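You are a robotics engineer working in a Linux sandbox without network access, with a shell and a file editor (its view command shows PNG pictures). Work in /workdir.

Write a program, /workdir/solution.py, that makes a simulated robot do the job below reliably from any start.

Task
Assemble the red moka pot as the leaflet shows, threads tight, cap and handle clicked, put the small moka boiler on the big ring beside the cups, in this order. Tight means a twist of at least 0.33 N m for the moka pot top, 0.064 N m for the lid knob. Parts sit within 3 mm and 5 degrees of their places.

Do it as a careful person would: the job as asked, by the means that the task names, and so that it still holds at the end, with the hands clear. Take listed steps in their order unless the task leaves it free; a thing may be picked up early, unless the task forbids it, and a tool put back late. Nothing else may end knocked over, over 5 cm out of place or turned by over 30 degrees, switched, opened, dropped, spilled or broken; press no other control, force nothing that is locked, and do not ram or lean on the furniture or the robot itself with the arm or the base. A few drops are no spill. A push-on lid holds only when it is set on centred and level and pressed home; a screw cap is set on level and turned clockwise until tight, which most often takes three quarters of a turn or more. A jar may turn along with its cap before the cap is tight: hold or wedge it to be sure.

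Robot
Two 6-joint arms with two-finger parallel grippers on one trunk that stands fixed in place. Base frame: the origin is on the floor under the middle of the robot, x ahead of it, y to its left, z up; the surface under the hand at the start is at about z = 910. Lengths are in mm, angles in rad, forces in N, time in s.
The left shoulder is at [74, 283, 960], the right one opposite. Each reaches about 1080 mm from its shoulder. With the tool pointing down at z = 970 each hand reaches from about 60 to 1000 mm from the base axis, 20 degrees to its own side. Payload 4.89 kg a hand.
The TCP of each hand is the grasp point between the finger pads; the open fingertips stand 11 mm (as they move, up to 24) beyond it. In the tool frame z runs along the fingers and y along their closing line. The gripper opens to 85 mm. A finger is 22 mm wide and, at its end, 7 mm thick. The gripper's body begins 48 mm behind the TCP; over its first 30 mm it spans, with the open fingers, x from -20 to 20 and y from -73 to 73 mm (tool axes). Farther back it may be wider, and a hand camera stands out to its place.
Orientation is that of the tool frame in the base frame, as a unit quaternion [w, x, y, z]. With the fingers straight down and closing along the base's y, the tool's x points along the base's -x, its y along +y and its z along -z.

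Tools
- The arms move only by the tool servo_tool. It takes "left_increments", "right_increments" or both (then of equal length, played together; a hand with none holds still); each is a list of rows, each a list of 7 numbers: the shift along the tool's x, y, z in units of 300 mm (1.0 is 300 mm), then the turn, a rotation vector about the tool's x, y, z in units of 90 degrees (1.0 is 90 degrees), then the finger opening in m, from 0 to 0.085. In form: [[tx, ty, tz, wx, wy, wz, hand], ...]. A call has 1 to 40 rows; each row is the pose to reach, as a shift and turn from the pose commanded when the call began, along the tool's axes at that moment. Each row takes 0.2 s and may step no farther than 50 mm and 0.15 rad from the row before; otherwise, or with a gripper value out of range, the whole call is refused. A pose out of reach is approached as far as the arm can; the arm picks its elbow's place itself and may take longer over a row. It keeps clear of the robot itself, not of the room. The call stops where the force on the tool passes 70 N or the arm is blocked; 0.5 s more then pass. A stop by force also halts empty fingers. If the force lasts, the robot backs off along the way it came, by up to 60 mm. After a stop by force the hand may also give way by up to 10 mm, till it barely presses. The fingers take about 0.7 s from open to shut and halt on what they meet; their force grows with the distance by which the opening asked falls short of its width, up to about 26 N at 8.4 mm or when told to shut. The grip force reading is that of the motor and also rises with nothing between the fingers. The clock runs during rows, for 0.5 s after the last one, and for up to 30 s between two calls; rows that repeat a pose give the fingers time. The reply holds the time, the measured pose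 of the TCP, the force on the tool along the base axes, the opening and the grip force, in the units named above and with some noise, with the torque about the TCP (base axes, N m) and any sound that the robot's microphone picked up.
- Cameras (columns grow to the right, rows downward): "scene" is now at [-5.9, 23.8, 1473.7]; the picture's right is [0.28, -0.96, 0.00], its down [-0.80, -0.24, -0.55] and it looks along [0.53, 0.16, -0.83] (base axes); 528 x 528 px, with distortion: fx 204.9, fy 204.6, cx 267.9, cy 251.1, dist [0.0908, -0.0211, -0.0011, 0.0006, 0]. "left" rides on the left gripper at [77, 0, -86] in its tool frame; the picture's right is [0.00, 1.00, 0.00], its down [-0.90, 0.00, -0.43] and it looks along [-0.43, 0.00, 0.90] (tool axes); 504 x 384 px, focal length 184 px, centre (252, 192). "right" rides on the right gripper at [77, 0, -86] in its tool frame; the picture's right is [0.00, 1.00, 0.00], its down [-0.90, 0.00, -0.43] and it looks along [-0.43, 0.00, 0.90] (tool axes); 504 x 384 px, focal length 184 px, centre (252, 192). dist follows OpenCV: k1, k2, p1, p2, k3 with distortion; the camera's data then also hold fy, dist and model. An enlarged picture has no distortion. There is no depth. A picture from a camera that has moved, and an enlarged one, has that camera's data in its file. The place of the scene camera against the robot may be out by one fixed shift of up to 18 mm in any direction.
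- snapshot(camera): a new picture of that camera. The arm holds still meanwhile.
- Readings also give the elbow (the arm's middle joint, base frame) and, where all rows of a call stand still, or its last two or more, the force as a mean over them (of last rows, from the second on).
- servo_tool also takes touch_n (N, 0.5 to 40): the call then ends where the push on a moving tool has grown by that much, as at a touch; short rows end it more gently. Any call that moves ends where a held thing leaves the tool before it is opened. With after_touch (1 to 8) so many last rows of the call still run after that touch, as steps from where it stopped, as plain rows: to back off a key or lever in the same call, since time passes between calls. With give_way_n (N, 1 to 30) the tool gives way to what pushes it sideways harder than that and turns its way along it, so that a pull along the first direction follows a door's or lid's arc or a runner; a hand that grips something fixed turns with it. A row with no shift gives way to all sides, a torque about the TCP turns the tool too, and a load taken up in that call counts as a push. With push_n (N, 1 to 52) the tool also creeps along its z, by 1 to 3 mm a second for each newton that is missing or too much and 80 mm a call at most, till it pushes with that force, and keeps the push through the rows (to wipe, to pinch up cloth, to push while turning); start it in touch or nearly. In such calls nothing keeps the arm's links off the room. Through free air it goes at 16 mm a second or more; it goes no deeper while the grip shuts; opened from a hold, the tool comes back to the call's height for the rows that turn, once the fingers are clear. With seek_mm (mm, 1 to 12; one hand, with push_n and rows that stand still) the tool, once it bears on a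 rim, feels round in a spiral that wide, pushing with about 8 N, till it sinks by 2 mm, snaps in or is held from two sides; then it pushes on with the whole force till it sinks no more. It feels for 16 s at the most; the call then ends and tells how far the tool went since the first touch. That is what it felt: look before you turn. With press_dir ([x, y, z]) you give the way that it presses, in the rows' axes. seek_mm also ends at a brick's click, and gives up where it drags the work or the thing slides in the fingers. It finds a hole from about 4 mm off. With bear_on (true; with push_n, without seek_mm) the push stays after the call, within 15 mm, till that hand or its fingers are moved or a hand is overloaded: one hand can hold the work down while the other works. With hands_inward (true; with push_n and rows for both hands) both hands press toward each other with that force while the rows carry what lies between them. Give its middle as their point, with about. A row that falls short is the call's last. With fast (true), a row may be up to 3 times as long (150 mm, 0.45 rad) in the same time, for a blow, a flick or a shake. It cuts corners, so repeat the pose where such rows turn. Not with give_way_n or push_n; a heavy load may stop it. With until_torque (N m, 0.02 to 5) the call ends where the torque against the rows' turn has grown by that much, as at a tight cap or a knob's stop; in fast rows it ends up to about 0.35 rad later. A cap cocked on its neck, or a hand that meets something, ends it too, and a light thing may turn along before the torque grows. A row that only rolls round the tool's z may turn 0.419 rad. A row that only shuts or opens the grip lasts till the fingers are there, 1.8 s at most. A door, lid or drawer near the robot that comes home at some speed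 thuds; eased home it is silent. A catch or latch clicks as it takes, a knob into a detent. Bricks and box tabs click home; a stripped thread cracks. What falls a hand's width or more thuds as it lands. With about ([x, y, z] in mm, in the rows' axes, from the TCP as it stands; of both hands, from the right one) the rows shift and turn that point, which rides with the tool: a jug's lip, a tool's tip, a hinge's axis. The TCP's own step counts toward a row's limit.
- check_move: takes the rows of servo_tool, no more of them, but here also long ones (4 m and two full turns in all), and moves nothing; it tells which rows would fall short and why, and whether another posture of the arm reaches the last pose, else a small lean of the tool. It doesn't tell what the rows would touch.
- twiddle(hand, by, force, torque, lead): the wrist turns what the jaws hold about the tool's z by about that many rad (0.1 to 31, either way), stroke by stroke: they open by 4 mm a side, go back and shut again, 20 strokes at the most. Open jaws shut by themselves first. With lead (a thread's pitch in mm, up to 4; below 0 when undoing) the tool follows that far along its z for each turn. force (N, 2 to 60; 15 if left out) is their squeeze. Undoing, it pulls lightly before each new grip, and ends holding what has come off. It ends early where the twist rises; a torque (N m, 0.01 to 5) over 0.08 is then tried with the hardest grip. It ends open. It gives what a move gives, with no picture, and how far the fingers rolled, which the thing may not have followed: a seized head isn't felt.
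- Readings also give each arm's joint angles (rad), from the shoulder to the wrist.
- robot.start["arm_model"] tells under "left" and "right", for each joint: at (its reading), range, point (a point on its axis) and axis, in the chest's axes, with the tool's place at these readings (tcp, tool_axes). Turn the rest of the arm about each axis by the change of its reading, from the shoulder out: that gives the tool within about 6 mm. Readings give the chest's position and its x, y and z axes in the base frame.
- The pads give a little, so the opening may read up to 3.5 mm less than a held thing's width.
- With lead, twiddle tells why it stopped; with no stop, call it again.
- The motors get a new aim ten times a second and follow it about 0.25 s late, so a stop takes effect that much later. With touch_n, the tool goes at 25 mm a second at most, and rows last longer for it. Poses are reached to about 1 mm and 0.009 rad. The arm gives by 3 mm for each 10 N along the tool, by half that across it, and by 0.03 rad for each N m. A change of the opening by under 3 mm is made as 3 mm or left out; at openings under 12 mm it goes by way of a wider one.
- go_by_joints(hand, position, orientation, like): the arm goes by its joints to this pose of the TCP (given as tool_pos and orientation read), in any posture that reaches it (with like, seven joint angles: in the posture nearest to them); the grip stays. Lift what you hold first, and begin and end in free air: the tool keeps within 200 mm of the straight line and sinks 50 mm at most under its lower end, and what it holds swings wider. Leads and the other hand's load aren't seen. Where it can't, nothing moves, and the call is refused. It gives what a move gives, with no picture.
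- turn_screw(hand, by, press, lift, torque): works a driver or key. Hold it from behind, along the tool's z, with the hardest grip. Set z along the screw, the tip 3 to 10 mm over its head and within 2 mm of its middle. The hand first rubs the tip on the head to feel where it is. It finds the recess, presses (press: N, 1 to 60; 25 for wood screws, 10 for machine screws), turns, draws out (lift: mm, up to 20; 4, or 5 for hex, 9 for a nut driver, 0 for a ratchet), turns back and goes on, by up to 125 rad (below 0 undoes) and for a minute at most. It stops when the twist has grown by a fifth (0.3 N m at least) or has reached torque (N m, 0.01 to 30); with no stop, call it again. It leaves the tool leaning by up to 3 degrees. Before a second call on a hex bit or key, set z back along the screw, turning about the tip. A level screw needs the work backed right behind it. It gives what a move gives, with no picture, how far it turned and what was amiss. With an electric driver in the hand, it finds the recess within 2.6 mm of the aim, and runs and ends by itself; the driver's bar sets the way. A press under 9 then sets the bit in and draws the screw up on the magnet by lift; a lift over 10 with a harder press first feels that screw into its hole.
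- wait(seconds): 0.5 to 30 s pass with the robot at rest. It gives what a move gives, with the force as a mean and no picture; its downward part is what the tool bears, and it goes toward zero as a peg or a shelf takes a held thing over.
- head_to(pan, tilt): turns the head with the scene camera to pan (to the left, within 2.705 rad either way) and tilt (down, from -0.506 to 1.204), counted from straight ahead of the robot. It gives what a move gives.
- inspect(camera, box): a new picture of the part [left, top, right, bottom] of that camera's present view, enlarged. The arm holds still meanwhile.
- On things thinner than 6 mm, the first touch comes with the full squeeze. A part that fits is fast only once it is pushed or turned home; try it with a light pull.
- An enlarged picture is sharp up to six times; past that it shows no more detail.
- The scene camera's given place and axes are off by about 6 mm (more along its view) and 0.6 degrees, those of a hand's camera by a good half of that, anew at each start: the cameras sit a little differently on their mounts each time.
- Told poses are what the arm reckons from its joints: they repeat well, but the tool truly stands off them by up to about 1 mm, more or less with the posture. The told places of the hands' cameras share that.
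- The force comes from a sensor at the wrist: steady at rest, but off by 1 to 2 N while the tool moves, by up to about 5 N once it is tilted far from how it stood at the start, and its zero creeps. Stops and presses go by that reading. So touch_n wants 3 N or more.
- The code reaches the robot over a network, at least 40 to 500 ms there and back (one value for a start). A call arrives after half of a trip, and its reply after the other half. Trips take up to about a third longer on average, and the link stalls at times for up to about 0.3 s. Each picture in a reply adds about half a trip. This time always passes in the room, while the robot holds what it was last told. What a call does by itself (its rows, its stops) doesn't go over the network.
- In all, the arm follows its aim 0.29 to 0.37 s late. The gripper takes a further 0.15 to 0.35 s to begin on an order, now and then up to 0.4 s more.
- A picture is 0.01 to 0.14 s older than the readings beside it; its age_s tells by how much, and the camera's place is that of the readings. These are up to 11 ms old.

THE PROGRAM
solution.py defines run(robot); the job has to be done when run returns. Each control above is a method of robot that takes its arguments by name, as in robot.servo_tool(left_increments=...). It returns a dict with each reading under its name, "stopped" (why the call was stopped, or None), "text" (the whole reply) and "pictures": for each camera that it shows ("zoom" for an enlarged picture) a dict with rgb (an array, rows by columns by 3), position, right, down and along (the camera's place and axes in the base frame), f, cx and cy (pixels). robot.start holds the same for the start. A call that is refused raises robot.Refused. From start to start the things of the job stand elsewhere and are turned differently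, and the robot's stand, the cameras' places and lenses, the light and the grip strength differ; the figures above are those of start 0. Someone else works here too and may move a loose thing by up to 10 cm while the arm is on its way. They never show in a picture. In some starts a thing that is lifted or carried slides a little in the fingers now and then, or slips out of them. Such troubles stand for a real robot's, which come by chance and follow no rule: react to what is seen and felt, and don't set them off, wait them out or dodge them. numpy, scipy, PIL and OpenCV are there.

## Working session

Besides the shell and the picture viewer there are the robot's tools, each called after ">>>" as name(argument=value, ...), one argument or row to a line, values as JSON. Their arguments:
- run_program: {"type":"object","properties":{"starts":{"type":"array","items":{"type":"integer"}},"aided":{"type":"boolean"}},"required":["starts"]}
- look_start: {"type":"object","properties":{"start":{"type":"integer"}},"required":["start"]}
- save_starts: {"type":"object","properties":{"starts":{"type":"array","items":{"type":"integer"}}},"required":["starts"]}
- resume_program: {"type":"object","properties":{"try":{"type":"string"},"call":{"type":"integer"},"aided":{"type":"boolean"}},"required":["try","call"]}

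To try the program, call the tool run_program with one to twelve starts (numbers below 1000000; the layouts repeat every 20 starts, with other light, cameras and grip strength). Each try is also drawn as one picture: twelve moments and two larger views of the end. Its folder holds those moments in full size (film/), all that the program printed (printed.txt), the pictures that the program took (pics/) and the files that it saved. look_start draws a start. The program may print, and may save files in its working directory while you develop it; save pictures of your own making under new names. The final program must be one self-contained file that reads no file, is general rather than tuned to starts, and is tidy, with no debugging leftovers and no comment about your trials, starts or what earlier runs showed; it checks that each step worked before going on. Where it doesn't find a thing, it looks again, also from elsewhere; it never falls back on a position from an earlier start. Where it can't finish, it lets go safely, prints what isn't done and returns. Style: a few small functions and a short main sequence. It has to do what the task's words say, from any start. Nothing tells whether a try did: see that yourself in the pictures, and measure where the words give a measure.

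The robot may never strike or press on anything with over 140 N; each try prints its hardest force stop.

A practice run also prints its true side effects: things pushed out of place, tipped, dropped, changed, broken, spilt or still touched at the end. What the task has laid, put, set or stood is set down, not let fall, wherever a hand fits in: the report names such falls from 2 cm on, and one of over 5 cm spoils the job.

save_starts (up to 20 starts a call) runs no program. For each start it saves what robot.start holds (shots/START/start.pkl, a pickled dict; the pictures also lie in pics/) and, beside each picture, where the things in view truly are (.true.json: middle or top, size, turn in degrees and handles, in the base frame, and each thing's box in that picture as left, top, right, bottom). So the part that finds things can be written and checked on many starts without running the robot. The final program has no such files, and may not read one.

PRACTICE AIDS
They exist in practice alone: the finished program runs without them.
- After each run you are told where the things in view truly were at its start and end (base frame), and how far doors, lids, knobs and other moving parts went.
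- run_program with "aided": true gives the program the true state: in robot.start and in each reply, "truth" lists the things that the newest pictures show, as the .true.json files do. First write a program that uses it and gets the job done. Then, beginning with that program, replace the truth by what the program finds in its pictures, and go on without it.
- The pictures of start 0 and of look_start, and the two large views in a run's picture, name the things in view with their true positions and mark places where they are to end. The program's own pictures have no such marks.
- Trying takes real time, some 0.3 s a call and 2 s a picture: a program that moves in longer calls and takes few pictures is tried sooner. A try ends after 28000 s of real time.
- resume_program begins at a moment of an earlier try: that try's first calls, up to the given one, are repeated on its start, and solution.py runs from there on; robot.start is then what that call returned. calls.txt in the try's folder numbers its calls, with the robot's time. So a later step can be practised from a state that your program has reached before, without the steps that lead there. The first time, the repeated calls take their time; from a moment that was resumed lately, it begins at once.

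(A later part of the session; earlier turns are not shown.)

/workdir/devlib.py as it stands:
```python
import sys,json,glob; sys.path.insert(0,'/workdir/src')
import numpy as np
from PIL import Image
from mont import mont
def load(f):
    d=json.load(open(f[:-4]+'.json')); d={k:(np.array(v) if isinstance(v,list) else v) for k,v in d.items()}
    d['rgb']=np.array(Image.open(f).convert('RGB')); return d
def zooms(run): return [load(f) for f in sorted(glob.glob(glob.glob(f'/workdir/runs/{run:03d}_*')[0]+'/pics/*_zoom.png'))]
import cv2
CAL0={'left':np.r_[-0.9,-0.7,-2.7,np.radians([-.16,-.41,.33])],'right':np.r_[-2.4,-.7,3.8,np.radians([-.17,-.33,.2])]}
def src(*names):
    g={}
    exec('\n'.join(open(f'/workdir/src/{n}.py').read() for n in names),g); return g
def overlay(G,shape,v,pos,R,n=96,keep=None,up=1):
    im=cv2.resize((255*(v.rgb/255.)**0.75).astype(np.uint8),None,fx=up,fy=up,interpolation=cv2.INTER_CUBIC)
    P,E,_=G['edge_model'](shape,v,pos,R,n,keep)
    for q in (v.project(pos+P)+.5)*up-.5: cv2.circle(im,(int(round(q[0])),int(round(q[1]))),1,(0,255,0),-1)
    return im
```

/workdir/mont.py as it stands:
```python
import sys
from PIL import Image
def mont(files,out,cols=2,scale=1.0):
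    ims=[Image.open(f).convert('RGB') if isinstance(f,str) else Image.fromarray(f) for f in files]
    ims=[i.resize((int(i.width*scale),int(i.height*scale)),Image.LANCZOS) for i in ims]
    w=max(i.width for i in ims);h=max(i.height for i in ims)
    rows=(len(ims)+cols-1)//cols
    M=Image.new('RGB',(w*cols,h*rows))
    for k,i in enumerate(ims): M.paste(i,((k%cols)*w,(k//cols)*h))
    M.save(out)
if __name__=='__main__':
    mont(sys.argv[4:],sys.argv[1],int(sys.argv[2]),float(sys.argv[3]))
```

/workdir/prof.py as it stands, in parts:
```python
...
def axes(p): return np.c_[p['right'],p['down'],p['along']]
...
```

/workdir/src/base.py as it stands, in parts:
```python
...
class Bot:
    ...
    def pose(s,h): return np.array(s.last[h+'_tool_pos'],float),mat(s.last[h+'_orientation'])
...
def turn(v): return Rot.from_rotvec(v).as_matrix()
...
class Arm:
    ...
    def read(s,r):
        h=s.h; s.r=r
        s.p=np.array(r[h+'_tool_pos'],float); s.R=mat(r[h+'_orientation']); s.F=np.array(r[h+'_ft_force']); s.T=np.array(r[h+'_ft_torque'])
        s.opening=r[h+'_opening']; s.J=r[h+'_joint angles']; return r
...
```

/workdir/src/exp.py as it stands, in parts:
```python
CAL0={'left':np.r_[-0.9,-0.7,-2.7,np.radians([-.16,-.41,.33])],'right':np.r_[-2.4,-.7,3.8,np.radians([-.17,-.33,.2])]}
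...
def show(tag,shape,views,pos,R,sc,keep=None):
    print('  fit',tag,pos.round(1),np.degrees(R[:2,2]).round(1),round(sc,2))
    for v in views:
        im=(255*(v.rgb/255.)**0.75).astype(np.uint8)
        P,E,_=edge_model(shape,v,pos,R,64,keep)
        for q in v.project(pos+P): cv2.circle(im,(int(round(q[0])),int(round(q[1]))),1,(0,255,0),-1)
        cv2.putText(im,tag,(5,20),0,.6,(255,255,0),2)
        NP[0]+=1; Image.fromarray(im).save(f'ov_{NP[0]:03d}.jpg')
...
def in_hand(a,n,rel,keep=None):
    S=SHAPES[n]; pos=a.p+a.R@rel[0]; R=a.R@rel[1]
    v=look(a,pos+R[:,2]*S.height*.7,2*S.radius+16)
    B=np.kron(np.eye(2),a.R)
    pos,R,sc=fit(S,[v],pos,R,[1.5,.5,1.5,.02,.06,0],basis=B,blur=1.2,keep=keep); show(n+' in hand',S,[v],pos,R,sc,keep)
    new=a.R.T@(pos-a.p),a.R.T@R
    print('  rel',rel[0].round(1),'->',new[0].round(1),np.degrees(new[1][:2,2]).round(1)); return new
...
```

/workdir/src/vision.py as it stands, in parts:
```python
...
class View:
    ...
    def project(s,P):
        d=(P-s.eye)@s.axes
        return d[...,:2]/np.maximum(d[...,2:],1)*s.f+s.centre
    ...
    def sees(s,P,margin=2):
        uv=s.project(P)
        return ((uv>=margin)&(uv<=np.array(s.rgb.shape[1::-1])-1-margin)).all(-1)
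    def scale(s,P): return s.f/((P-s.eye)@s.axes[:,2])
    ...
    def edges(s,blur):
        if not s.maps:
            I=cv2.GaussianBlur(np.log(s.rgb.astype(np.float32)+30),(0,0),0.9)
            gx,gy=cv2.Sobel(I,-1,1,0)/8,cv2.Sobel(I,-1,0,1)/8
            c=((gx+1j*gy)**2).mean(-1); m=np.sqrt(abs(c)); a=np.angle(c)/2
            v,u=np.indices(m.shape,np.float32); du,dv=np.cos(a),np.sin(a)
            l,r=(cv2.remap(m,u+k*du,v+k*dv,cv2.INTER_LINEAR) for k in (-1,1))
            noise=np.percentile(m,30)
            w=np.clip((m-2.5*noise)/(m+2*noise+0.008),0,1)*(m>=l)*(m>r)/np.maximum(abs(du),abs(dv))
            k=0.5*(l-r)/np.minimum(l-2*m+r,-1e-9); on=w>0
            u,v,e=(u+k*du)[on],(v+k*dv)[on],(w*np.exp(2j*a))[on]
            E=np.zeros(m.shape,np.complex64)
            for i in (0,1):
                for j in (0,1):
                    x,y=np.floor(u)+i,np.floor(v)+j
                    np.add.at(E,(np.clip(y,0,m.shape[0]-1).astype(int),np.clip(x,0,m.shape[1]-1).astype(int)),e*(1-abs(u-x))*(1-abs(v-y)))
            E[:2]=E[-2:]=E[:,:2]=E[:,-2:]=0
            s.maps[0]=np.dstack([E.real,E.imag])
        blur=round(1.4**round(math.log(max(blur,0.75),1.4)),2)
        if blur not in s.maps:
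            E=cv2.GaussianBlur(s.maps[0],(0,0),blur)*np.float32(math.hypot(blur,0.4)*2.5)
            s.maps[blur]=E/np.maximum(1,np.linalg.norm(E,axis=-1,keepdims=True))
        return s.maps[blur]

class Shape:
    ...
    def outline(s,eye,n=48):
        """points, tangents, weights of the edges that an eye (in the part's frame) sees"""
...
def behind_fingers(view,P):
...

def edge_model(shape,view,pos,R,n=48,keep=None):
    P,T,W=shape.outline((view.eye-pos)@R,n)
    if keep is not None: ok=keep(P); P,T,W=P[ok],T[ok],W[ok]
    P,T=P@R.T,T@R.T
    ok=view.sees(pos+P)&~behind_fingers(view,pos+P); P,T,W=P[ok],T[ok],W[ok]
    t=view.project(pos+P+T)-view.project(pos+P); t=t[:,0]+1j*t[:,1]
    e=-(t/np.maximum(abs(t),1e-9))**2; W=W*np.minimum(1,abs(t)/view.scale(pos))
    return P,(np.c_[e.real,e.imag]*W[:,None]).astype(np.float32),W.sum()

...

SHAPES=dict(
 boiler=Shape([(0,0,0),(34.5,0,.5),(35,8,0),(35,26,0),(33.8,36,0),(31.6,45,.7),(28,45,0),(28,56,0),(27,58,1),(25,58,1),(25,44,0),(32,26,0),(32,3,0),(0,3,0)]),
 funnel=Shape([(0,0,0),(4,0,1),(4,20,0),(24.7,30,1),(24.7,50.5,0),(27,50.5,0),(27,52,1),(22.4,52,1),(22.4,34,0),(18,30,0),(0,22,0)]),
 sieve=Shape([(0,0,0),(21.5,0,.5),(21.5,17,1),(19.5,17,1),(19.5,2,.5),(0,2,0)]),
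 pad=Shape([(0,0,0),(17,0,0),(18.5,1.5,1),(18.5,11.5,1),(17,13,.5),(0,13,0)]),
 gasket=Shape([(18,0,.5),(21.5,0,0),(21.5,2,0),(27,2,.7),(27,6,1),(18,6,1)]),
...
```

```bash
cd /workdir; python3 - <<'E'
s=open('src/vision.py').read()
a=s.index('def edge_model'); b=s.index('SHAPES=dict')
new='''class Outline:
    """The edges of a part as some views should see them, for scoring poses near one pose."""
    def __init__(s,shape,views,pos,R,basis,n=48,keep=None):
        s.mid=pos+R[:,2]*shape.height*0.7; s.basis=basis; s.parts=[]; s.total=1e-6
        for view in views:
            P,T,W=shape.outline((view.eye-pos)@R,n)
            ok=np.ones(len(P),bool) if keep is None else keep(P)
            P,T=pos+P@R.T,T@R.T
            ok&=view.sees(P)&~behind_fingers(view,P)
            if ok.sum()<3: continue
            P,T,W=P[ok],T[ok],W[ok]
            uv=view.project(P); t=view.project(P+T)-uv; length=np.linalg.norm(t,axis=1)+1e-9
            normal=t[:,::-1]*[1,-1]/length[:,None]; W=W*np.minimum(1,length/view.scale(s.mid))
            want=np.c_[normal[:,0]**2-normal[:,1]**2,2*normal.prod(1)]*W[:,None]
            J=np.stack([((view.project(P+1e-3*(d[:3]+np.cross(d[3:],P-s.mid)))-uv)*normal).sum(1)*1e3 for d in basis.T],1)
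            s.parts.append((view,P-s.mid,normal,want,J)); s.total+=W.sum()
    def moves(s,X):
        D=X@s.basis.T; return s.mid+D[:,:3],turn(D[:,3:])
    def rate(s,X,blur,pull=False):
        mids,Rs=s.moves(X); score=np.zeros(len(X)); k=X.shape[1]; H=np.zeros((len(X),k,k)); g=np.zeros((len(X),k))
        for view,P,normal,want,J in s.parts:
            E,px=view.edges(blur*view.scale(s.mid))
            uv=view.project(P@Rs.transpose(0,2,1)+mids[:,None])
            at=lambda d:(cv2.remap(E,(uv+d*normal).astype(np.float32),None,cv2.INTER_LINEAR)*want).sum(-1)/s.total
            here=at(0); score+=here.sum(1)
            if pull:
                l,r=np.maximum(at(-px),0),np.maximum(at(px),0); w=(l+r+np.maximum(here,0))/px**2
                H+=(w[...,None]*J).transpose(0,2,1)@J; g+=(2*(r-l)/px)@J
        return (score,H,g) if pull else score

def fit(shape,views,pos,R,spread,blur=1.5,fine=0.1,n=48,keep=None,axes=np.eye(3),starts=32,passes=3):
    """spread: standard deviations of the shift (mm) and the turn (rad) along axes."""
    rng=np.random.default_rng(0); spread=np.array(spread,float)
    basis=(np.kron(np.eye(2),axes)*spread)[:,spread>0]; k=basis.shape[1]
    pos=np.array(pos,float); moved=np.zeros(k)
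    near=np.minimum(1,np.array([1,1,1.5,.04,.04,.04])[spread>0]/spread[spread>0])
    for stage in range(passes):
        model=Outline(shape,views,pos,R,basis,n,keep)
        penalty=lambda X:0.002*((X+moved)**2).sum(1)
        if stage==0:
            X=rng.normal(size=(30*starts,k)); X=X[np.argsort(penalty(X)-model.rate(X,blur))[:starts]]
        else: X=rng.normal(size=(starts if stage<passes-1 else 1,k))*near
        X[0]=0
        for b in np.geomspace(max(fine,blur*(0.6,0.25,0.1)[stage]),fine,(12,10,4)[stage]):
            _,H,g=model.rate(X,b,True)
            X+=np.linalg.solve(H+0.02*np.eye(k),(g-0.004*(X+moved))[...,None])[...,0]
        score=model.rate(X,fine); best=np.argmax(score-penalty(X)); moved+=X[best]
        mid,Rd=model.moves(X[best:best+1]); pos,R=mid[0]+Rd[0]@(pos-model.mid),Rd[0]@R
    return pos,R,float(score[best])

'''
s=s[:a]+new+s[b:]
s=s.replace("        return s.maps[blur]\n","        return s.maps[blur],blur\n")
open('src/vision.py','w').write(s)
s=open('devlib.py').read()
s=s.replace("""    P,E,_=G['edge_model'](shape,v,pos,R,n,keep)
    for q in (v.project(pos+P)+.5)*up-.5:""","""    o=G['Outline'](shape,[v],pos,R,np.eye(6),n,keep)
    for q in ((v.project(o.mid+o.parts[0][1])+.5)*up-.5 if o.parts else []):""")
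open('devlib.py','w').write(s)
s=open('src/exp.py').read()
s=s.replace("""        P,E,_=edge_model(shape,v,pos,R,64,keep)
        for q in v.project(pos+P):""","""        o=Outline(shape,[v],pos,R,np.eye(6),64,keep)
        for q in (v.project(o.mid+o.parts[0][1]) if o.parts else []):""").replace("    B=np.kron(np.eye(2),a.R)\n","").replace("basis=B","axes=a.R")
open('src/exp.py','w').write(s)
E
cat > fit2.py <<'E'
from devlib import *
globals().update(src('base','vision'))
P=zooms(10); Q=zooms(6)
rng=np.random.default_rng(1)
for n,pics,c,h in (('boiler',P[0:2],(511,81,910),'left'),('boiler',Q[0:2],(511,81,910),'left'),('funnel',P[2:4],(510,247,918),'left'),('funnel',Q[4:6],(510,247,918),'left'),('sieve',P[7:9],(381,521,910),'left'),('sieve',Q[6:8],(381,521,910),'left'),('gasket',P[17:19],(406,381,926),'left'),('filter',P[21:23],(406,281,926),'left'),('top',Q[2:4],(374,112,910),'left')):
    V=[View(p,CAL0[h]) for p in pics]; t=time.time(); o=[]
    for k in range(4):
        pos,R,sc=fit(SHAPES[n],V,np.array(c)+rng.normal(size=3)*2.5,turn(rng.normal(size=3)*.06),[4,4,4,.1,.1,0])
        o.append(f"{(pos-c).round(1)} {np.degrees(R[:2,2]).round(1)} {sc:.2f}")
    print(n,' | '.join(o),round((time.time()-t)/4,2))
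E
python3 fit2.py
```

```text
boiler [-0.1 -1.  -2.5] [-0.3  0.3] 0.43 | [-0.2 -1.  -3. ] [-0.1  0.4] 0.43 | [-0.1 -0.9 -2.5] [-0.3  0.2] 0.44 | [-2.5 -2.8 -3.3] [3.1 2.9] 0.43 0.16
boiler [-0.7 -0.6 -1.4] [ 0.3 -0.3] 0.38 | [-0.8 -2.4 -2.2] [0.4 1.7] 0.35 | [ 6.1 -0.4 -3. ] [-9.2 -0.6] 0.36 | [-1.  -0.6 -1.4] [ 0.5 -0.3] 0.39 0.17
funnel [-0.7 -0.9 -0.6] [-0.4  0.3] 0.35 | [-0.6 -0.8 -0.6] [-0.5  0.2] 0.36 | [-0.7  1.4 -0.9] [-0.5 -2.4] 0.36 | [-0.6 -0.8 -0.6] [-0.5  0.2] 0.36 0.12
funnel [-1.4 -0.3 -1.3] [-0.  -0.2] 0.34 | [-1.4 -0.3 -1.3] [-0.  -0.2] 0.35 | [-1.4 -0.3 -1.3] [-0.  -0.2] 0.34 | [-1.5 -0.3 -1.3] [ 0.  -0.2] 0.34 0.14
sieve [-0.8 -0.4 -2. ] [ 0.8 -0.7] 0.49 | [-0.8 -0.4 -2. ] [ 0.8 -0.6] 0.48 | [-0.8 -0.4 -2. ] [ 0.8 -0.7] 0.49 | [-0.8 -0.4 -2. ] [ 0.8 -0.7] 0.48 0.16
sieve [-1.3 -0.6 -0.3] [0.8 0.7] 0.46 | [-1.3 -0.7 -0.3] [0.7 1.1] 0.45 | [-1.3 -0.7 -0.3] [0.7 1. ] 0.46 | [-1.4 -0.7 -0.3] [0.8 1. ] 0.47 0.17
gasket [-0.7 -0.4  0.1] [-4.5  0.5] 0.42 | [-0.6 -0.4  0.2] [-4.8  0.6] 0.41 | [-0.7 -0.4  0.1] [-4.2  0.5] 0.43 | [-0.7 -0.4  0. ] [-3.9  0.7] 0.43 0.15
filter [-0.8 -0.3 -1.3] [1.6 0.7] 0.59 | [-1.  -0.3 -1.2] [1.2 1.1] 0.60 | [-1.  -0.3 -1.1] [1.3 1. ] 0.58 | [-1.  -0.3 -1.2] [1.1 1. ] 0.59 0.1
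top [-0.9  1.  -1. ] [ 0.5 -0.2] 0.49 | [ 6.9 -0.1  4.5] [-6.4  0.8] 0.26 | [-0.8  1.1 -0.9] [ 0.4 -0.2] 0.51 | [-0.9  1.  -1. ] [ 0.6 -0.2] 0.49 0.19
```

```bash
cd /workdir && ls -la . src runs && cat mk.sh && cat src/base.py
```

```text
.:
total 92
drwxr-xr-x  7 agent agent  4096 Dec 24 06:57 .
drwxr-xr-x 22 root  root   4096 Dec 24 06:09 ..
-rw-r--r--  1 agent agent  2741 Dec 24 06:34 cal1.py
-rw-r--r--  1 agent agent   309 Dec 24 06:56 cal2.py
-rw-r--r--  1 agent agent  1034 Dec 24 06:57 devlib.py
-rw-r--r--  1 agent agent   745 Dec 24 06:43 fit1.py
-rw-r--r--  1 agent agent   812 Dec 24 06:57 fit2.py
-rwxr-xr-x  1 agent agent    47 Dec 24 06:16 mk.sh
-rw-r--r--  1 agent agent   570 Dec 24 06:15 mont.py
-rw-r--r--  1 agent agent  1122 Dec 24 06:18 ortho.py
drwxr-xr-x  2 agent agent  4096 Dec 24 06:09 pics
-rw-r--r--  1 agent agent  1418 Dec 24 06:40 prof.py
-rw-r--r--  1 agent agent  1324 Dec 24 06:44 prof2.py
drwxr-xr-x 11 agent agent  4096 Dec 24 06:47 runs
drwxr-xr-x 22 agent agent  4096 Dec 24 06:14 shots
-rw-r--r--  1 agent agent 18375 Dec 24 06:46 solution.py
drwxr-xr-x  2 agent agent  4096 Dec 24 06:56 src
drwxr-xr-x  3 agent agent  4096 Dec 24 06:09 start0
-rw-r--r--  1 agent agent   875 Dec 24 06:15 truths.py

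runs:
total 44
drwxr-xr-x 11 agent agent 4096 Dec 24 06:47 .
drwxr-xr-x  7 agent agent 4096 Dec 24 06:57 ..
drwxr-xr-x  3 agent agent 4096 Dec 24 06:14 002_start1
drwxr-xr-x  4 agent agent 4096 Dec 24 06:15 003_start0
drwxr-xr-x  4 agent agent 4096 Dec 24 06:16 004_start13
drwxr-xr-x  4 agent agent 4096 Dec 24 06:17 005_start13
drwxr-xr-x  4 agent agent 4096 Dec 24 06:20 006_start0
drwxr-xr-x  4 agent agent 4096 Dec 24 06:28 007_start0
drwxr-xr-x  4 agent agent 4096 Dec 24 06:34 008_start0
drwxr-xr-x  4 agent agent 4096 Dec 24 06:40 009_start0
drwxr-xr-x  4 agent agent 4096 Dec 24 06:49 010_start0

src:
total 60
drwxr-xr-x 2 agent agent 4096 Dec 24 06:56 .
drwxr-xr-x 7 agent agent 4096 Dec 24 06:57 ..
-rw-r--r-- 1 agent agent 7170 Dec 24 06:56 base.py
-rw-r--r-- 1 agent agent 2563 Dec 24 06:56 calib.py
-rw-r--r-- 1 agent agent 2578 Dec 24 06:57 exp.py
-rw-r--r-- 1 agent agent 1130 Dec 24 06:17 t1.py
-rw-r--r-- 1 agent agent 1005 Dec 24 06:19 t2.py
-rw-r--r-- 1 agent agent 1430 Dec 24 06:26 t3.py
-rw-r--r-- 1 agent agent 1757 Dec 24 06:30 t4.py
-rw-r--r-- 1 agent agent 1632 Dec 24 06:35 t5.py
-rw-r--r-- 1 agent agent 1031 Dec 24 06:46 t6.py
-rw-r--r-- 1 agent agent 8880 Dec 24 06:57 vision.py
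#!/bin/bash
cat src/base.py "$@" > solution.py
import numpy as np, cv2, math, os, sys, pickle, itertools, time
from scipy.optimize import least_squares
from scipy.spatial.transform import Rotation as Rot
from PIL import Image
np.set_printoptions(precision=2, suppress=True, linewidth=200)
def down(yaw=0.0):
    return Rot.from_euler('z',yaw).as_matrix()@np.diag([-1.,1.,-1.])
def unit(v):
    v=np.asarray(v,float); return v/np.linalg.norm(v)
def quat(R):
    x,y,z,w=Rot.from_matrix(R).as_quat(); return [w,x,y,z]
def mat(q):
    return Rot.from_quat([q[1],q[2],q[3],q[0]]).as_matrix()
def look_R(cam_pos,target,up_hint):
    """tool pose that puts the hand camera at cam_pos looking at target; up_hint ~ tool x"""
    a=unit(np.array(target,float)-cam_pos)
    u=unit(np.array(up_hint,float)-a*np.dot(up_hint,a))
    s,c=0.4286,0.9035
    x=c*u-s*a; z=s*u+c*a
    R=np.c_[x,np.cross(z,x),z]
    return np.array(cam_pos,float)-R@np.array([77,0,-86.]),R
class Bot:
    def __init__(s,robot):
        s.r=robot; s.last=robot.start; s.cmd={}; s.open={}
        for h in ('left','right'):
            s.sync(h); s.open[h]=min(85,s.last[h+'_opening'])
    def pose(s,h): return np.array(s.last[h+'_tool_pos'],float),mat(s.last[h+'_orientation'])
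    def sync(s,h): s.cmd[h]=s.pose(h)
    def rows(s,h,poses):
        p0,R0=s.cmd[h]
        return [[*(R0.T@(p-p0)/300),*(Rot.from_matrix(R0.T@R).as_rotvec()/(np.pi/2)),g/1000] for p,R,g in poses]
    def move(s,h,p=None,R=None,g=None,step=45,astep=0.14,hold=0,**kw):
        p0,R0=s.cmd[h]
        p=p0 if p is None else np.array(p,float); R=R0 if R is None else R
        g=s.open[h] if g is None else g
        rv=Rot.from_matrix(R0.T@R).as_rotvec()
        n=max(1,math.ceil(np.linalg.norm(p-p0)/step),math.ceil(np.linalg.norm(rv)/astep))
        poses=[(p0+(p-p0)*k/n,R0@Rot.from_rotvec(rv*k/n).as_matrix(),g) for k in range(1,n+1)]+[(p,R,g)]*hold
        s.open[h]=g
        while poses:
            part,poses=poses[:40],poses[40:]
            s.last=s.r.servo_tool(**{h+'_increments':s.rows(h,part)},**kw)
            if s.last['stopped'] or kw:
                s.sync(h); 
                if s.last['stopped']: break
            else: s.cmd[h]=part[-1][:2]
        return s.last
    def joints(s,h,p,R,**kw):
        s.last=s.r.go_by_joints(hand=h,position=[float(x) for x in p],orientation=quat(R),**kw); s.sync(h); return s.last
    def brief(s,h,tag=''):
        l=s.last; p,R=s.pose(h)
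        print(tag,'t',l['clock'],h,p,'z',R[:,2].round(3),'F',l[h+'_ft_force'],'T',l[h+'_ft_torque'],'open',l[h+'_opening'],l[h+'_grasp_force'],'J',l[h+'_joint angles'],'stop',l['stopped'],extra(l))
KNOWN=('clock','left_','right_','chest','head pan')
def extra(l): return ' | '.join(x for x in l['text'].split('\n') if not x.startswith(KNOWN))
def project(pic,P):
    d=np.asarray(P,float)-pic['position']
    z=d@pic['along']; x=d@pic['right']/z; y=d@pic['down']/z
    if 'dist' in pic:
        k1,k2,p1,p2,k3=pic['dist']; r2=x*x+y*y; k=1+k1*r2+k2*r2*r2+k3*r2**3
        x,y=x*k+2*p1*x*y+p2*(r2+2*x*x),y*k+p1*(r2+2*y*y)+2*p2*x*y
    return np.stack([pic['cx']+pic['f']*x,pic['cy']+pic.get('fy',pic['f'])*y],-1)
def things(r):
    t=r.get('truth'); 
    if isinstance(t,dict): t=t['things']
    return {x['name']:x for x in t}
def zoom_at(robot,cam,pic,P,size):
    """enlarged picture of a ball of that size round P"""
    q=project(pic,P); d=(np.asarray(P)-pic['position'])@pic['along']
    H,W=pic['rgb'].shape[:2]
    h=max(size*pic['f']/d,H/6)/2; w=h*W/H
    x=np.clip(q[0],w,W-w); y=np.clip(q[1],h,H-h)
    return robot.inspect(camera=cam,box=[float(x-w),float(y-h),float(x+w),float(y+h)])['pictures']['zoom']
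def cam_model(p,R):
    return dict(position=p+R@[77,0,-86.],right=R[:,1],down=R@[-0.9035,0,-0.4286],along=R@[-0.4286,0,0.9035],f=184.4,cx=252.,cy=192.,rgb=np.zeros((384,504,3),np.uint8))
Z=np.array([0,0,1.])
def ik(h,p,R):
    s=1 if h=='right' else -1
    M=np.array([1,s,1.]); p=np.asarray(p)*M; z=R[:,2]*M; x=R[:,0]*M
    base=np.array([60,-420,960.])
    W=p-242*z-base; rho=np.hypot(W[0],W[1])
    if rho<140: return None
    j0=np.arctan2(W[1],W[0])-np.arcsin(134/rho)
    ex=np.array([np.cos(j0),np.sin(j0),0]); ey=np.cross(Z,ex)
    e5=unit(np.cross(z,ey)); K=W-100*e5-134*ey
    a,b=K@ex,K[2]; c=(a*a+b*b-425**2-392**2)/(2*425*392)
    if abs(c)>1: return None
    j3=np.arccos(c); j1=np.arctan2(a,b)-np.arctan2(392*np.sin(j3),425+392*c)
    j4=j1+j3+np.arctan2(e5[2],e5@ex); j5=np.arccos(z@ey)
    j6=np.arctan2(-x@np.cross(z,e5),-x@e5)
    return np.array([j0,j1,j3,j4,j5,j6]),(K+base)*M
def tip(g): return math.sqrt(57.1**2-((g-13)/2)**2)-33.4
def turn(v): return Rot.from_rotvec(v).as_matrix()
def rotvec(R): return Rot.from_matrix(R).as_rotvec()
def tilt_to(z,yaw=0):
    """down(yaw) tipped so that its z is z"""
    z=unit(z); a=np.cross(-Z,z); n=np.linalg.norm(a)
    return (turn(a/n*np.arctan2(n,-z[2])) if n>1e-9 else np.eye(3))@down(yaw)
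class Arm:
    def __init__(s,robot,h):
        s.robot=robot; s.h=h; s.read(robot.start); s.g=min(85,s.opening)
    def read(s,r):
        h=s.h; s.r=r
        s.p=np.array(r[h+'_tool_pos'],float); s.R=mat(r[h+'_orientation']); s.F=np.array(r[h+'_ft_force']); s.T=np.array(r[h+'_ft_torque'])
        s.opening=r[h+'_opening']; s.J=r[h+'_joint angles']; return r
    def play(s,poses,**kw):
        rows=[[*(s.R.T@(p-s.p)/300),*(rotvec(s.R.T@R)/(np.pi/2)),g/1000] for p,R,g in poses]
        return s.read(s.robot.servo_tool(**{s.h+'_increments':rows},**kw))
    def go(s,p=None,R=None,g=None,step=45,astep=0.14,hold=0,**kw):
        p0,R0=s.p,s.R
        p=p0 if p is None else np.array(p,float); R=R0 if R is None else R
        s.g=s.g if g is None else g
        rv=rotvec(R0.T@R); spin=0
        if np.linalg.norm(rv)>0.3:
            J=[ik(s.h,p0+(p-p0)*t,R0@turn(rv*t)) for t in np.linspace(0,1,12)]
            if any(j is None for j in J): print('UNREACHABLE',p)
            else:
                j6=np.unwrap([j[0][5] for j in J])
                if abs(j6[-1])>np.pi: spin=-2*np.pi*np.sign(j6[-1])*(1 if s.h=='right' else -1)
        ang=np.linalg.norm(rv+spin*Z)+(0.5*np.linalg.norm(rv[:2]) if spin else 0)
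        n=max(1,math.ceil(np.linalg.norm(p-p0)/step),math.ceil(ang/astep))
        poses=[(p0+(p-p0)*k/n,R0@turn(rv*k/n)@turn(Z*spin*k/n),s.g) for k in range(1,n+1)]+[(p,R,s.g)]*hold
        m=20 if ang>2.8 else 40
        while poses:
            part,poses=poses[:m],poses[m:]
            if s.play(part,**kw)['stopped']: break
        return s.r
    def settle(s,p,R,tol=0.25,n=4):
        for i in range(n):
            s.go(p,R)
            if np.linalg.norm(s.p-p)<tol: break
    def grip(s,g,**kw):
        s.g=g; return s.play([(s.p,s.R,g)],**kw)
    def say(s,tag=''):
        e=' | '.join(x for x in s.r['text'].split('\n') if not x.startswith(KNOWN) and 'joints allow' not in x).replace('; the commanded pose now lies on the row\'s line, as far along as the tool got','').replace('the force on the tool changed by as much as was asked','touch')
        print(tag,f"t{s.r['clock']}",s.h[0],s.p.round(1),'F',s.F,'T',s.T,'g',s.opening,s.r[s.h+'_grasp_force'],e)
    def cam(s): return cam_model(s.p,s.R)
    def zoom(s,P,size): return zoom_at(s.robot,s.h,s.cam(),P,size)
```

```bash
cd /workdir && cat src/vision.py && cat src/calib.py
```

```text
def frame_of(axis,hint=(1.,0,0)):
    """Right-handed frame whose z is axis and whose x lies toward hint."""
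    z=unit(axis); x=np.asarray(hint,float)-z*np.dot(hint,z)
    if np.linalg.norm(x)<1e-3: x=np.cross(z,(0,1.,0))
    x=unit(x); return np.c_[x,np.cross(z,x),z]

class View:
    def __init__(s,pic,mount=np.zeros(6),hand=None):
        A=np.c_[pic['right'],pic['down'],pic['along']]
        s.pic=pic; s.rgb=pic['rgb']; s.eye=pic['position']+A@mount[:3]; s.axes=A@turn(mount[3:6])
        s.f=pic['f']; s.centre=np.array([pic['cx'],pic['cy']])-0.5; s.hand=hand; s.maps={}
    def project(s,P):
        d=(P-s.eye)@s.axes
        return d[...,:2]/np.maximum(d[...,2:],1)*s.f+s.centre
    def on_plane(s,uv,z):
        d=np.concatenate([(uv-s.centre)/s.f,np.ones_like(uv[...,:1])],-1)@s.axes.T
        return s.eye+d*(z-s.eye[2])/d[...,2:]
    def sees(s,P,margin=2):
        uv=s.project(P)
        return ((uv>=margin)&(uv<=np.array(s.rgb.shape[1::-1])-1-margin)).all(-1)
    def scale(s,P): return s.f/((P-s.eye)@s.axes[:,2])
    def sample(s,image,P):
        return cv2.remap(image,s.project(P).astype(np.float32),None,cv2.INTER_LINEAR)
    def edges(s,blur):
        if not s.maps:
            I=cv2.GaussianBlur(np.log(s.rgb.astype(np.float32)+30),(0,0),0.9)
            gx,gy=cv2.Sobel(I,-1,1,0)/8,cv2.Sobel(I,-1,0,1)/8
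            c=((gx+1j*gy)**2).mean(-1); m=np.sqrt(abs(c)); a=np.angle(c)/2
            v,u=np.indices(m.shape,np.float32); du,dv=np.cos(a),np.sin(a)
            l,r=(cv2.remap(m,u+k*du,v+k*dv,cv2.INTER_LINEAR) for k in (-1,1))
            noise=np.percentile(m,30)
            w=np.clip((m-2.5*noise)/(m+2*noise+0.008),0,1)*(m>=l)*(m>r)/np.maximum(abs(du),abs(dv))
            k=0.5*(l-r)/np.minimum(l-2*m+r,-1e-9); on=w>0
            u,v,e=(u+k*du)[on],(v+k*dv)[on],(w*np.exp(2j*a))[on]
            E=np.zeros(m.shape,np.complex64)
            for i in (0,1):
                for j in (0,1):
                    x,y=np.floor(u)+i,np.floor(v)+j
                    np.add.at(E,(np.clip(y,0,m.shape[0]-1).astype(int),np.clip(x,0,m.shape[1]-1).astype(int)),e*(1-abs(u-x))*(1-abs(v-y)))
            E[:2]=E[-2:]=E[:,:2]=E[:,-2:]=0
            s.maps[0]=np.dstack([E.real,E.imag])
        blur=round(1.4**round(math.log(max(blur,0.75),1.4)),2)
        if blur not in s.maps:
            E=cv2.GaussianBlur(s.maps[0],(0,0),blur)*np.float32(math.hypot(blur,0.4)*2.5)
            s.maps[blur]=E/np.maximum(1,np.linalg.norm(E,axis=-1,keepdims=True))
        return s.maps[blur],blur

class Shape:
    """Solid of revolution; section: (radius, height, weight of the edge there)."""
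    def __init__(s,section):
        s.section=np.array(section,float); s.radius,s.height=s.section[:,:2].max(0)
        m=np.zeros((int(s.height*4)+3,int(s.radius*4)+3),np.uint8)
        cv2.fillPoly(m,[np.round((s.section[:,:2]*4+[0,1])*16).astype(np.int32)],1,shift=4)
        s.solid=cv2.erode(m,np.ones((3,3),np.uint8)).astype(bool)
    def outline(s,eye,n=48):
        """points, tangents, weights of the edges that an eye (in the part's frame) sees"""
        P,T,W=[],[],[]
        a=np.linspace(0,2*np.pi,n,endpoint=False); ring=np.c_[np.cos(a),np.sin(a),0*a]
        for r,z,w in s.section[s.section[:,2]>0]:
            P.append(r*ring+z*Z); T.append(np.cross(Z,ring)); W.append(np.full(n,w*r/s.radius))
        rho,az=math.hypot(*eye[:2]),math.atan2(eye[1],eye[0])
        for (r0,z0,_),(r1,z1,_) in zip(s.section,s.section[1:]):
            c=(r0+(r1-r0)/(z1-z0)*(eye[2]-z0))/max(rho,1e-6) if z1>z0+3 else 2
            if abs(c)<0.95:
                length=math.hypot(r1-r0,z1-z0); k=max(1,round(length*n/(6*s.radius))); t=(np.arange(k)[:,None]+0.5)/k
                for b in (az+math.acos(c),az-math.acos(c)):
                    d=np.array([math.cos(b),math.sin(b),0]); A,B=r0*d+z0*Z,r1*d+z1*Z
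                    P.append(A+t*(B-A)); T.append(np.tile((B-A)/length,(k,1))); W.append(np.ones(k))
        P,T,W=map(np.concatenate,(P,T,W))
        d=eye-P; d/=np.linalg.norm(d,axis=1,keepdims=True)
        Q=P[:,None]+d[:,None]*np.arange(1,math.hypot(2*s.radius,s.height),1.2)[:,None]
        i=np.clip((Q[...,2]*4+1.5).astype(int),0,s.solid.shape[0]-1); j=np.minimum((np.hypot(Q[...,0],Q[...,1])*4+0.5).astype(int),s.solid.shape[1]-1)
        seen=~s.solid[i,j].any(1)
        return P[seen],T[seen],W[seen]

def behind_fingers(view,P):
    if view.hand is None: return np.zeros(len(P),bool)
    p,R,g=view.hand
    a,d=(view.eye-p)@R,(P-view.eye)@R; hidden=np.zeros(len(P),bool)
    for lo,hi in (([-12,g/2-0.3,-70],[12,g/2+16,tip(g)+1]),([-12,-g/2-16,-70],[12,-g/2+0.3,tip(g)+1])):
        t=np.sort(np.stack([(np.array(lo)-a)/d,(np.array(hi)-a)/d]),0)
        hidden|=t[0].max(1)<np.minimum(t[1].min(1),1)
    return hidden

class Outline:
    """The edges of a part as some views should see them, for scoring poses near one pose."""
    def __init__(s,shape,views,pos,R,basis,n=48,keep=None):
        s.mid=pos+R[:,2]*shape.height*0.7; s.basis=basis; s.parts=[]; s.total=1e-6
        for view in views:
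            P,T,W=shape.outline((view.eye-pos)@R,n)
            ok=np.ones(len(P),bool) if keep is None else keep(P)
            P,T=pos+P@R.T,T@R.T
            ok&=view.sees(P)&~behind_fingers(view,P)
            if ok.sum()<3: continue
            P,T,W=P[ok],T[ok],W[ok]
            uv=view.project(P); t=view.project(P+T)-uv; length=np.linalg.norm(t,axis=1)+1e-9
            normal=t[:,::-1]*[1,-1]/length[:,None]; W=W*np.minimum(1,length/view.scale(s.mid))
            want=np.c_[normal[:,0]**2-normal[:,1]**2,2*normal.prod(1)]*W[:,None]
            J=np.stack([((view.project(P+1e-3*(d[:3]+np.cross(d[3:],P-s.mid)))-uv)*normal).sum(1)*1e3 for d in basis.T],1)
            s.parts.append((view,P-s.mid,normal,want,J)); s.total+=W.sum()
    def moves(s,X):
        D=X@s.basis.T; return s.mid+D[:,:3],turn(D[:,3:])
    def rate(s,X,blur,pull=False):
        mids,Rs=s.moves(X); score=np.zeros(len(X)); k=X.shape[1]; H=np.zeros((len(X),k,k)); g=np.zeros((len(X),k))
        for view,P,normal,want,J in s.parts:
            E,px=view.edges(blur*view.scale(s.mid))
            uv=view.project(P@Rs.transpose(0,2,1)+mids[:,None])
            at=lambda d:(cv2.remap(E,(uv+d*normal).astype(np.float32),None,cv2.INTER_LINEAR)*want).sum(-1)/s.total
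            here=at(0); score+=here.sum(1)
            if pull:
                l,r=np.maximum(at(-px),0),np.maximum(at(px),0); w=(l+r+np.maximum(here,0))/px**2
                H+=(w[...,None]*J).transpose(0,2,1)@J; g+=(2*(r-l)/px)@J
        return (score,H,g) if pull else score

def fit(shape,views,pos,R,spread,blur=1.5,fine=0.1,n=48,keep=None,axes=np.eye(3),starts=32,passes=3):
    """spread: standard deviations of the shift (mm) and the turn (rad) along axes."""
    rng=np.random.default_rng(0); spread=np.array(spread,float)
    basis=(np.kron(np.eye(2),axes)*spread)[:,spread>0]; k=basis.shape[1]
    pos=np.array(pos,float); moved=np.zeros(k)
    near=np.minimum(1,np.array([1,1,1.5,.04,.04,.04])[spread>0]/spread[spread>0])
    for stage in range(passes):
        model=Outline(shape,views,pos,R,basis,n,keep)
        penalty=lambda X:0.002*((X+moved)**2).sum(1)
        if stage==0:
            X=rng.normal(size=(30*starts,k)); X=X[np.argsort(penalty(X)-model.rate(X,blur))[:starts]]
        else: X=rng.normal(size=(starts if stage<passes-1 else 1,k))*near
        X[0]=0
        for b in np.geomspace(max(fine,blur*(0.6,0.25,0.1)[stage]),fine,(12,10,4)[stage]):
            _,H,g=model.rate(X,b,True)
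            X+=np.linalg.solve(H+0.02*np.eye(k),(g-0.004*(X+moved))[...,None])[...,0]
        score=model.rate(X,fine); best=np.argmax(score-penalty(X)); moved+=X[best]
        mid,Rd=model.moves(X[best:best+1]); pos,R=mid[0]+Rd[0]@(pos-model.mid),Rd[0]@R
    return pos,R,float(score[best])

SHAPES=dict(
 boiler=Shape([(0,0,0),(34.5,0,.5),(35,8,0),(35,26,0),(33.8,36,0),(31.6,45,.7),(28,45,0),(28,56,0),(27,58,1),(25,58,1),(25,44,0),(32,26,0),(32,3,0),(0,3,0)]),
 funnel=Shape([(0,0,0),(4,0,1),(4,20,0),(24.7,30,1),(24.7,50.5,0),(27,50.5,0),(27,52,1),(22.4,52,1),(22.4,34,0),(18,30,0),(0,22,0)]),
 sieve=Shape([(0,0,0),(21.5,0,.5),(21.5,17,1),(19.5,17,1),(19.5,2,.5),(0,2,0)]),
 pad=Shape([(0,0,0),(17,0,0),(18.5,1.5,1),(18.5,11.5,1),(17,13,.5),(0,13,0)]),
 gasket=Shape([(18,0,.5),(21.5,0,0),(21.5,2,0),(27,2,.7),(27,6,1),(18,6,1)]),
 filter=Shape([(0,0,0),(17.5,0,1),(17.5,3,0),(26.5,3,.5),(26.5,4.6,1),(0,4.6,0)]),
 top=Shape([(29,0,0),(31.5,0,.5),(31.5,22,0),(30.5,23,1),(33.4,81,1),(31.6,81,1),(28.5,26,0),(9,26,0),(6,63,0),(5.1,66,2),(0,66,0),(0,20,0),(29,20,0)]),
 cap=Shape([(6.5,0,1),(10,0,1),(10,9,.5),(9,9.5,0),(10,11,0),(10,14,1),(8,16,1),(0,16,0),(0,11,0),(6.5,11,0)]),
 lid=Shape([(0,0,0),(29.5,0,.5),(29.5,6.5,0),(34,6.5,.7),(34,9,1),(20,13,0),(2.5,14.5,0),(2.5,24,2),(0,24,0)]),
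 knob=Shape([(0,0,0),(9.5,0,1),(9.5,11,0),(12,13,1),(12,19.3,1),(10.3,21,1),(0,21,0)]),
)
def flat_picture(view,origin,size,z):
    """Band-passed top view of the plane at height z, 1 mm a pixel, and where it is bare stone."""
    G=np.dstack([*(np.indices(size)+np.reshape(origin,(2,1,1))),np.full(size,z)])
    rgb=cv2.remap(view.rgb,view.project(G).astype(np.float32),None,cv2.INTER_CUBIC).astype(np.float32)
    grey=np.log(rgb.mean(-1)+20)
    soft=cv2.GaussianBlur(rgb,(0,0),3)+10
    seen=view.sees(G); tint=np.log(soft[...,0]/soft[...,2]); tint-=np.percentile(tint[seen],35) if seen.any() else 0
    stone=cv2.erode((abs(tint)<0.15).astype(np.uint8),np.ones((19,19)))
    return cv2.GaussianBlur(grey,(0,0),0.9)-cv2.GaussianBlur(grey,(0,0),6),stone&cv2.erode(seen.astype(np.uint8),np.ones((47,47)),borderValue=0)

def speckle_matches(A,B,mask):
    corners=cv2.goodFeaturesToTrack(A,150,0.01,14,mask=mask,blockSize=11); out=[]
    for u,v in ([] if corners is None else corners[:,0].astype(int)):
        S=cv2.matchTemplate(B[v-22:v+23,u-22:u+23],A[v-9:v+10,u-9:u+10],cv2.TM_CCOEFF_NORMED)
        j,i=np.unravel_index(S.argmax(),S.shape)
        if S[j,i]>0.88 and 0<min(i,j) and max(i,j)<26:
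            dj,di=(0.5*(l-r)/(l-2*m+r) for l,m,r in (S[j-1:j+2,i],S[j,i-1:i+2]))
            out.append([v,u,v+j-13+dj,u+i-13+di])
    return np.reshape(out,(-1,2,2))

def calibrate(pics,table=910.,prior=1.0,verbose=False):
    x=np.zeros(7); sigma=np.array([3,3,3,.006,.006,.006,prior])
    for scales in ((3,1),(1,0.4)):
        views=[View(p,x[:6]) for p in pics]; z=table+x[6]
        eyes=np.array([v.eye[:2] for v in views]); origin=eyes.min(0)-250; size=tuple((np.ptp(eyes,axis=0)+500).astype(int))
        flats=[flat_picture(v,origin,size,z) for v in views]; pairs=[]
        for i,j in itertools.combinations(range(len(pics)),2):
            M=speckle_matches(flats[i][0],flats[j][0],flats[i][1]&flats[j][1])+origin
            M=np.concatenate([M,np.full((len(M),2,1),z)],-1)
            pairs.append((i,j,views[i].project(M[:,0]),views[j].project(M[:,1])))
        def misfit(x):
            V=[View(p,x[:6]) for p in pics]
            return np.concatenate([(V[i].on_plane(a,table+x[6])-V[j].on_plane(b,table+x[6]))[:,:2].ravel() for i,j,a,b in pairs])
        for s in scales:
            def cost(x):
                r=misfit(x)/s
                return np.r_[np.sign(r)*np.sqrt(np.log1p(r*r)),x/sigma]
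            x=least_squares(cost,x,x_scale=sigma).x
    r=misfit(x)
    if verbose: print(x[:3],np.degrees(x[3:6]),x[6].round(2),'n',len(r)//2,'med',np.median(abs(r)).round(2),(abs(r)<1).mean().round(2))
    return x[:6],table+x[6]
```

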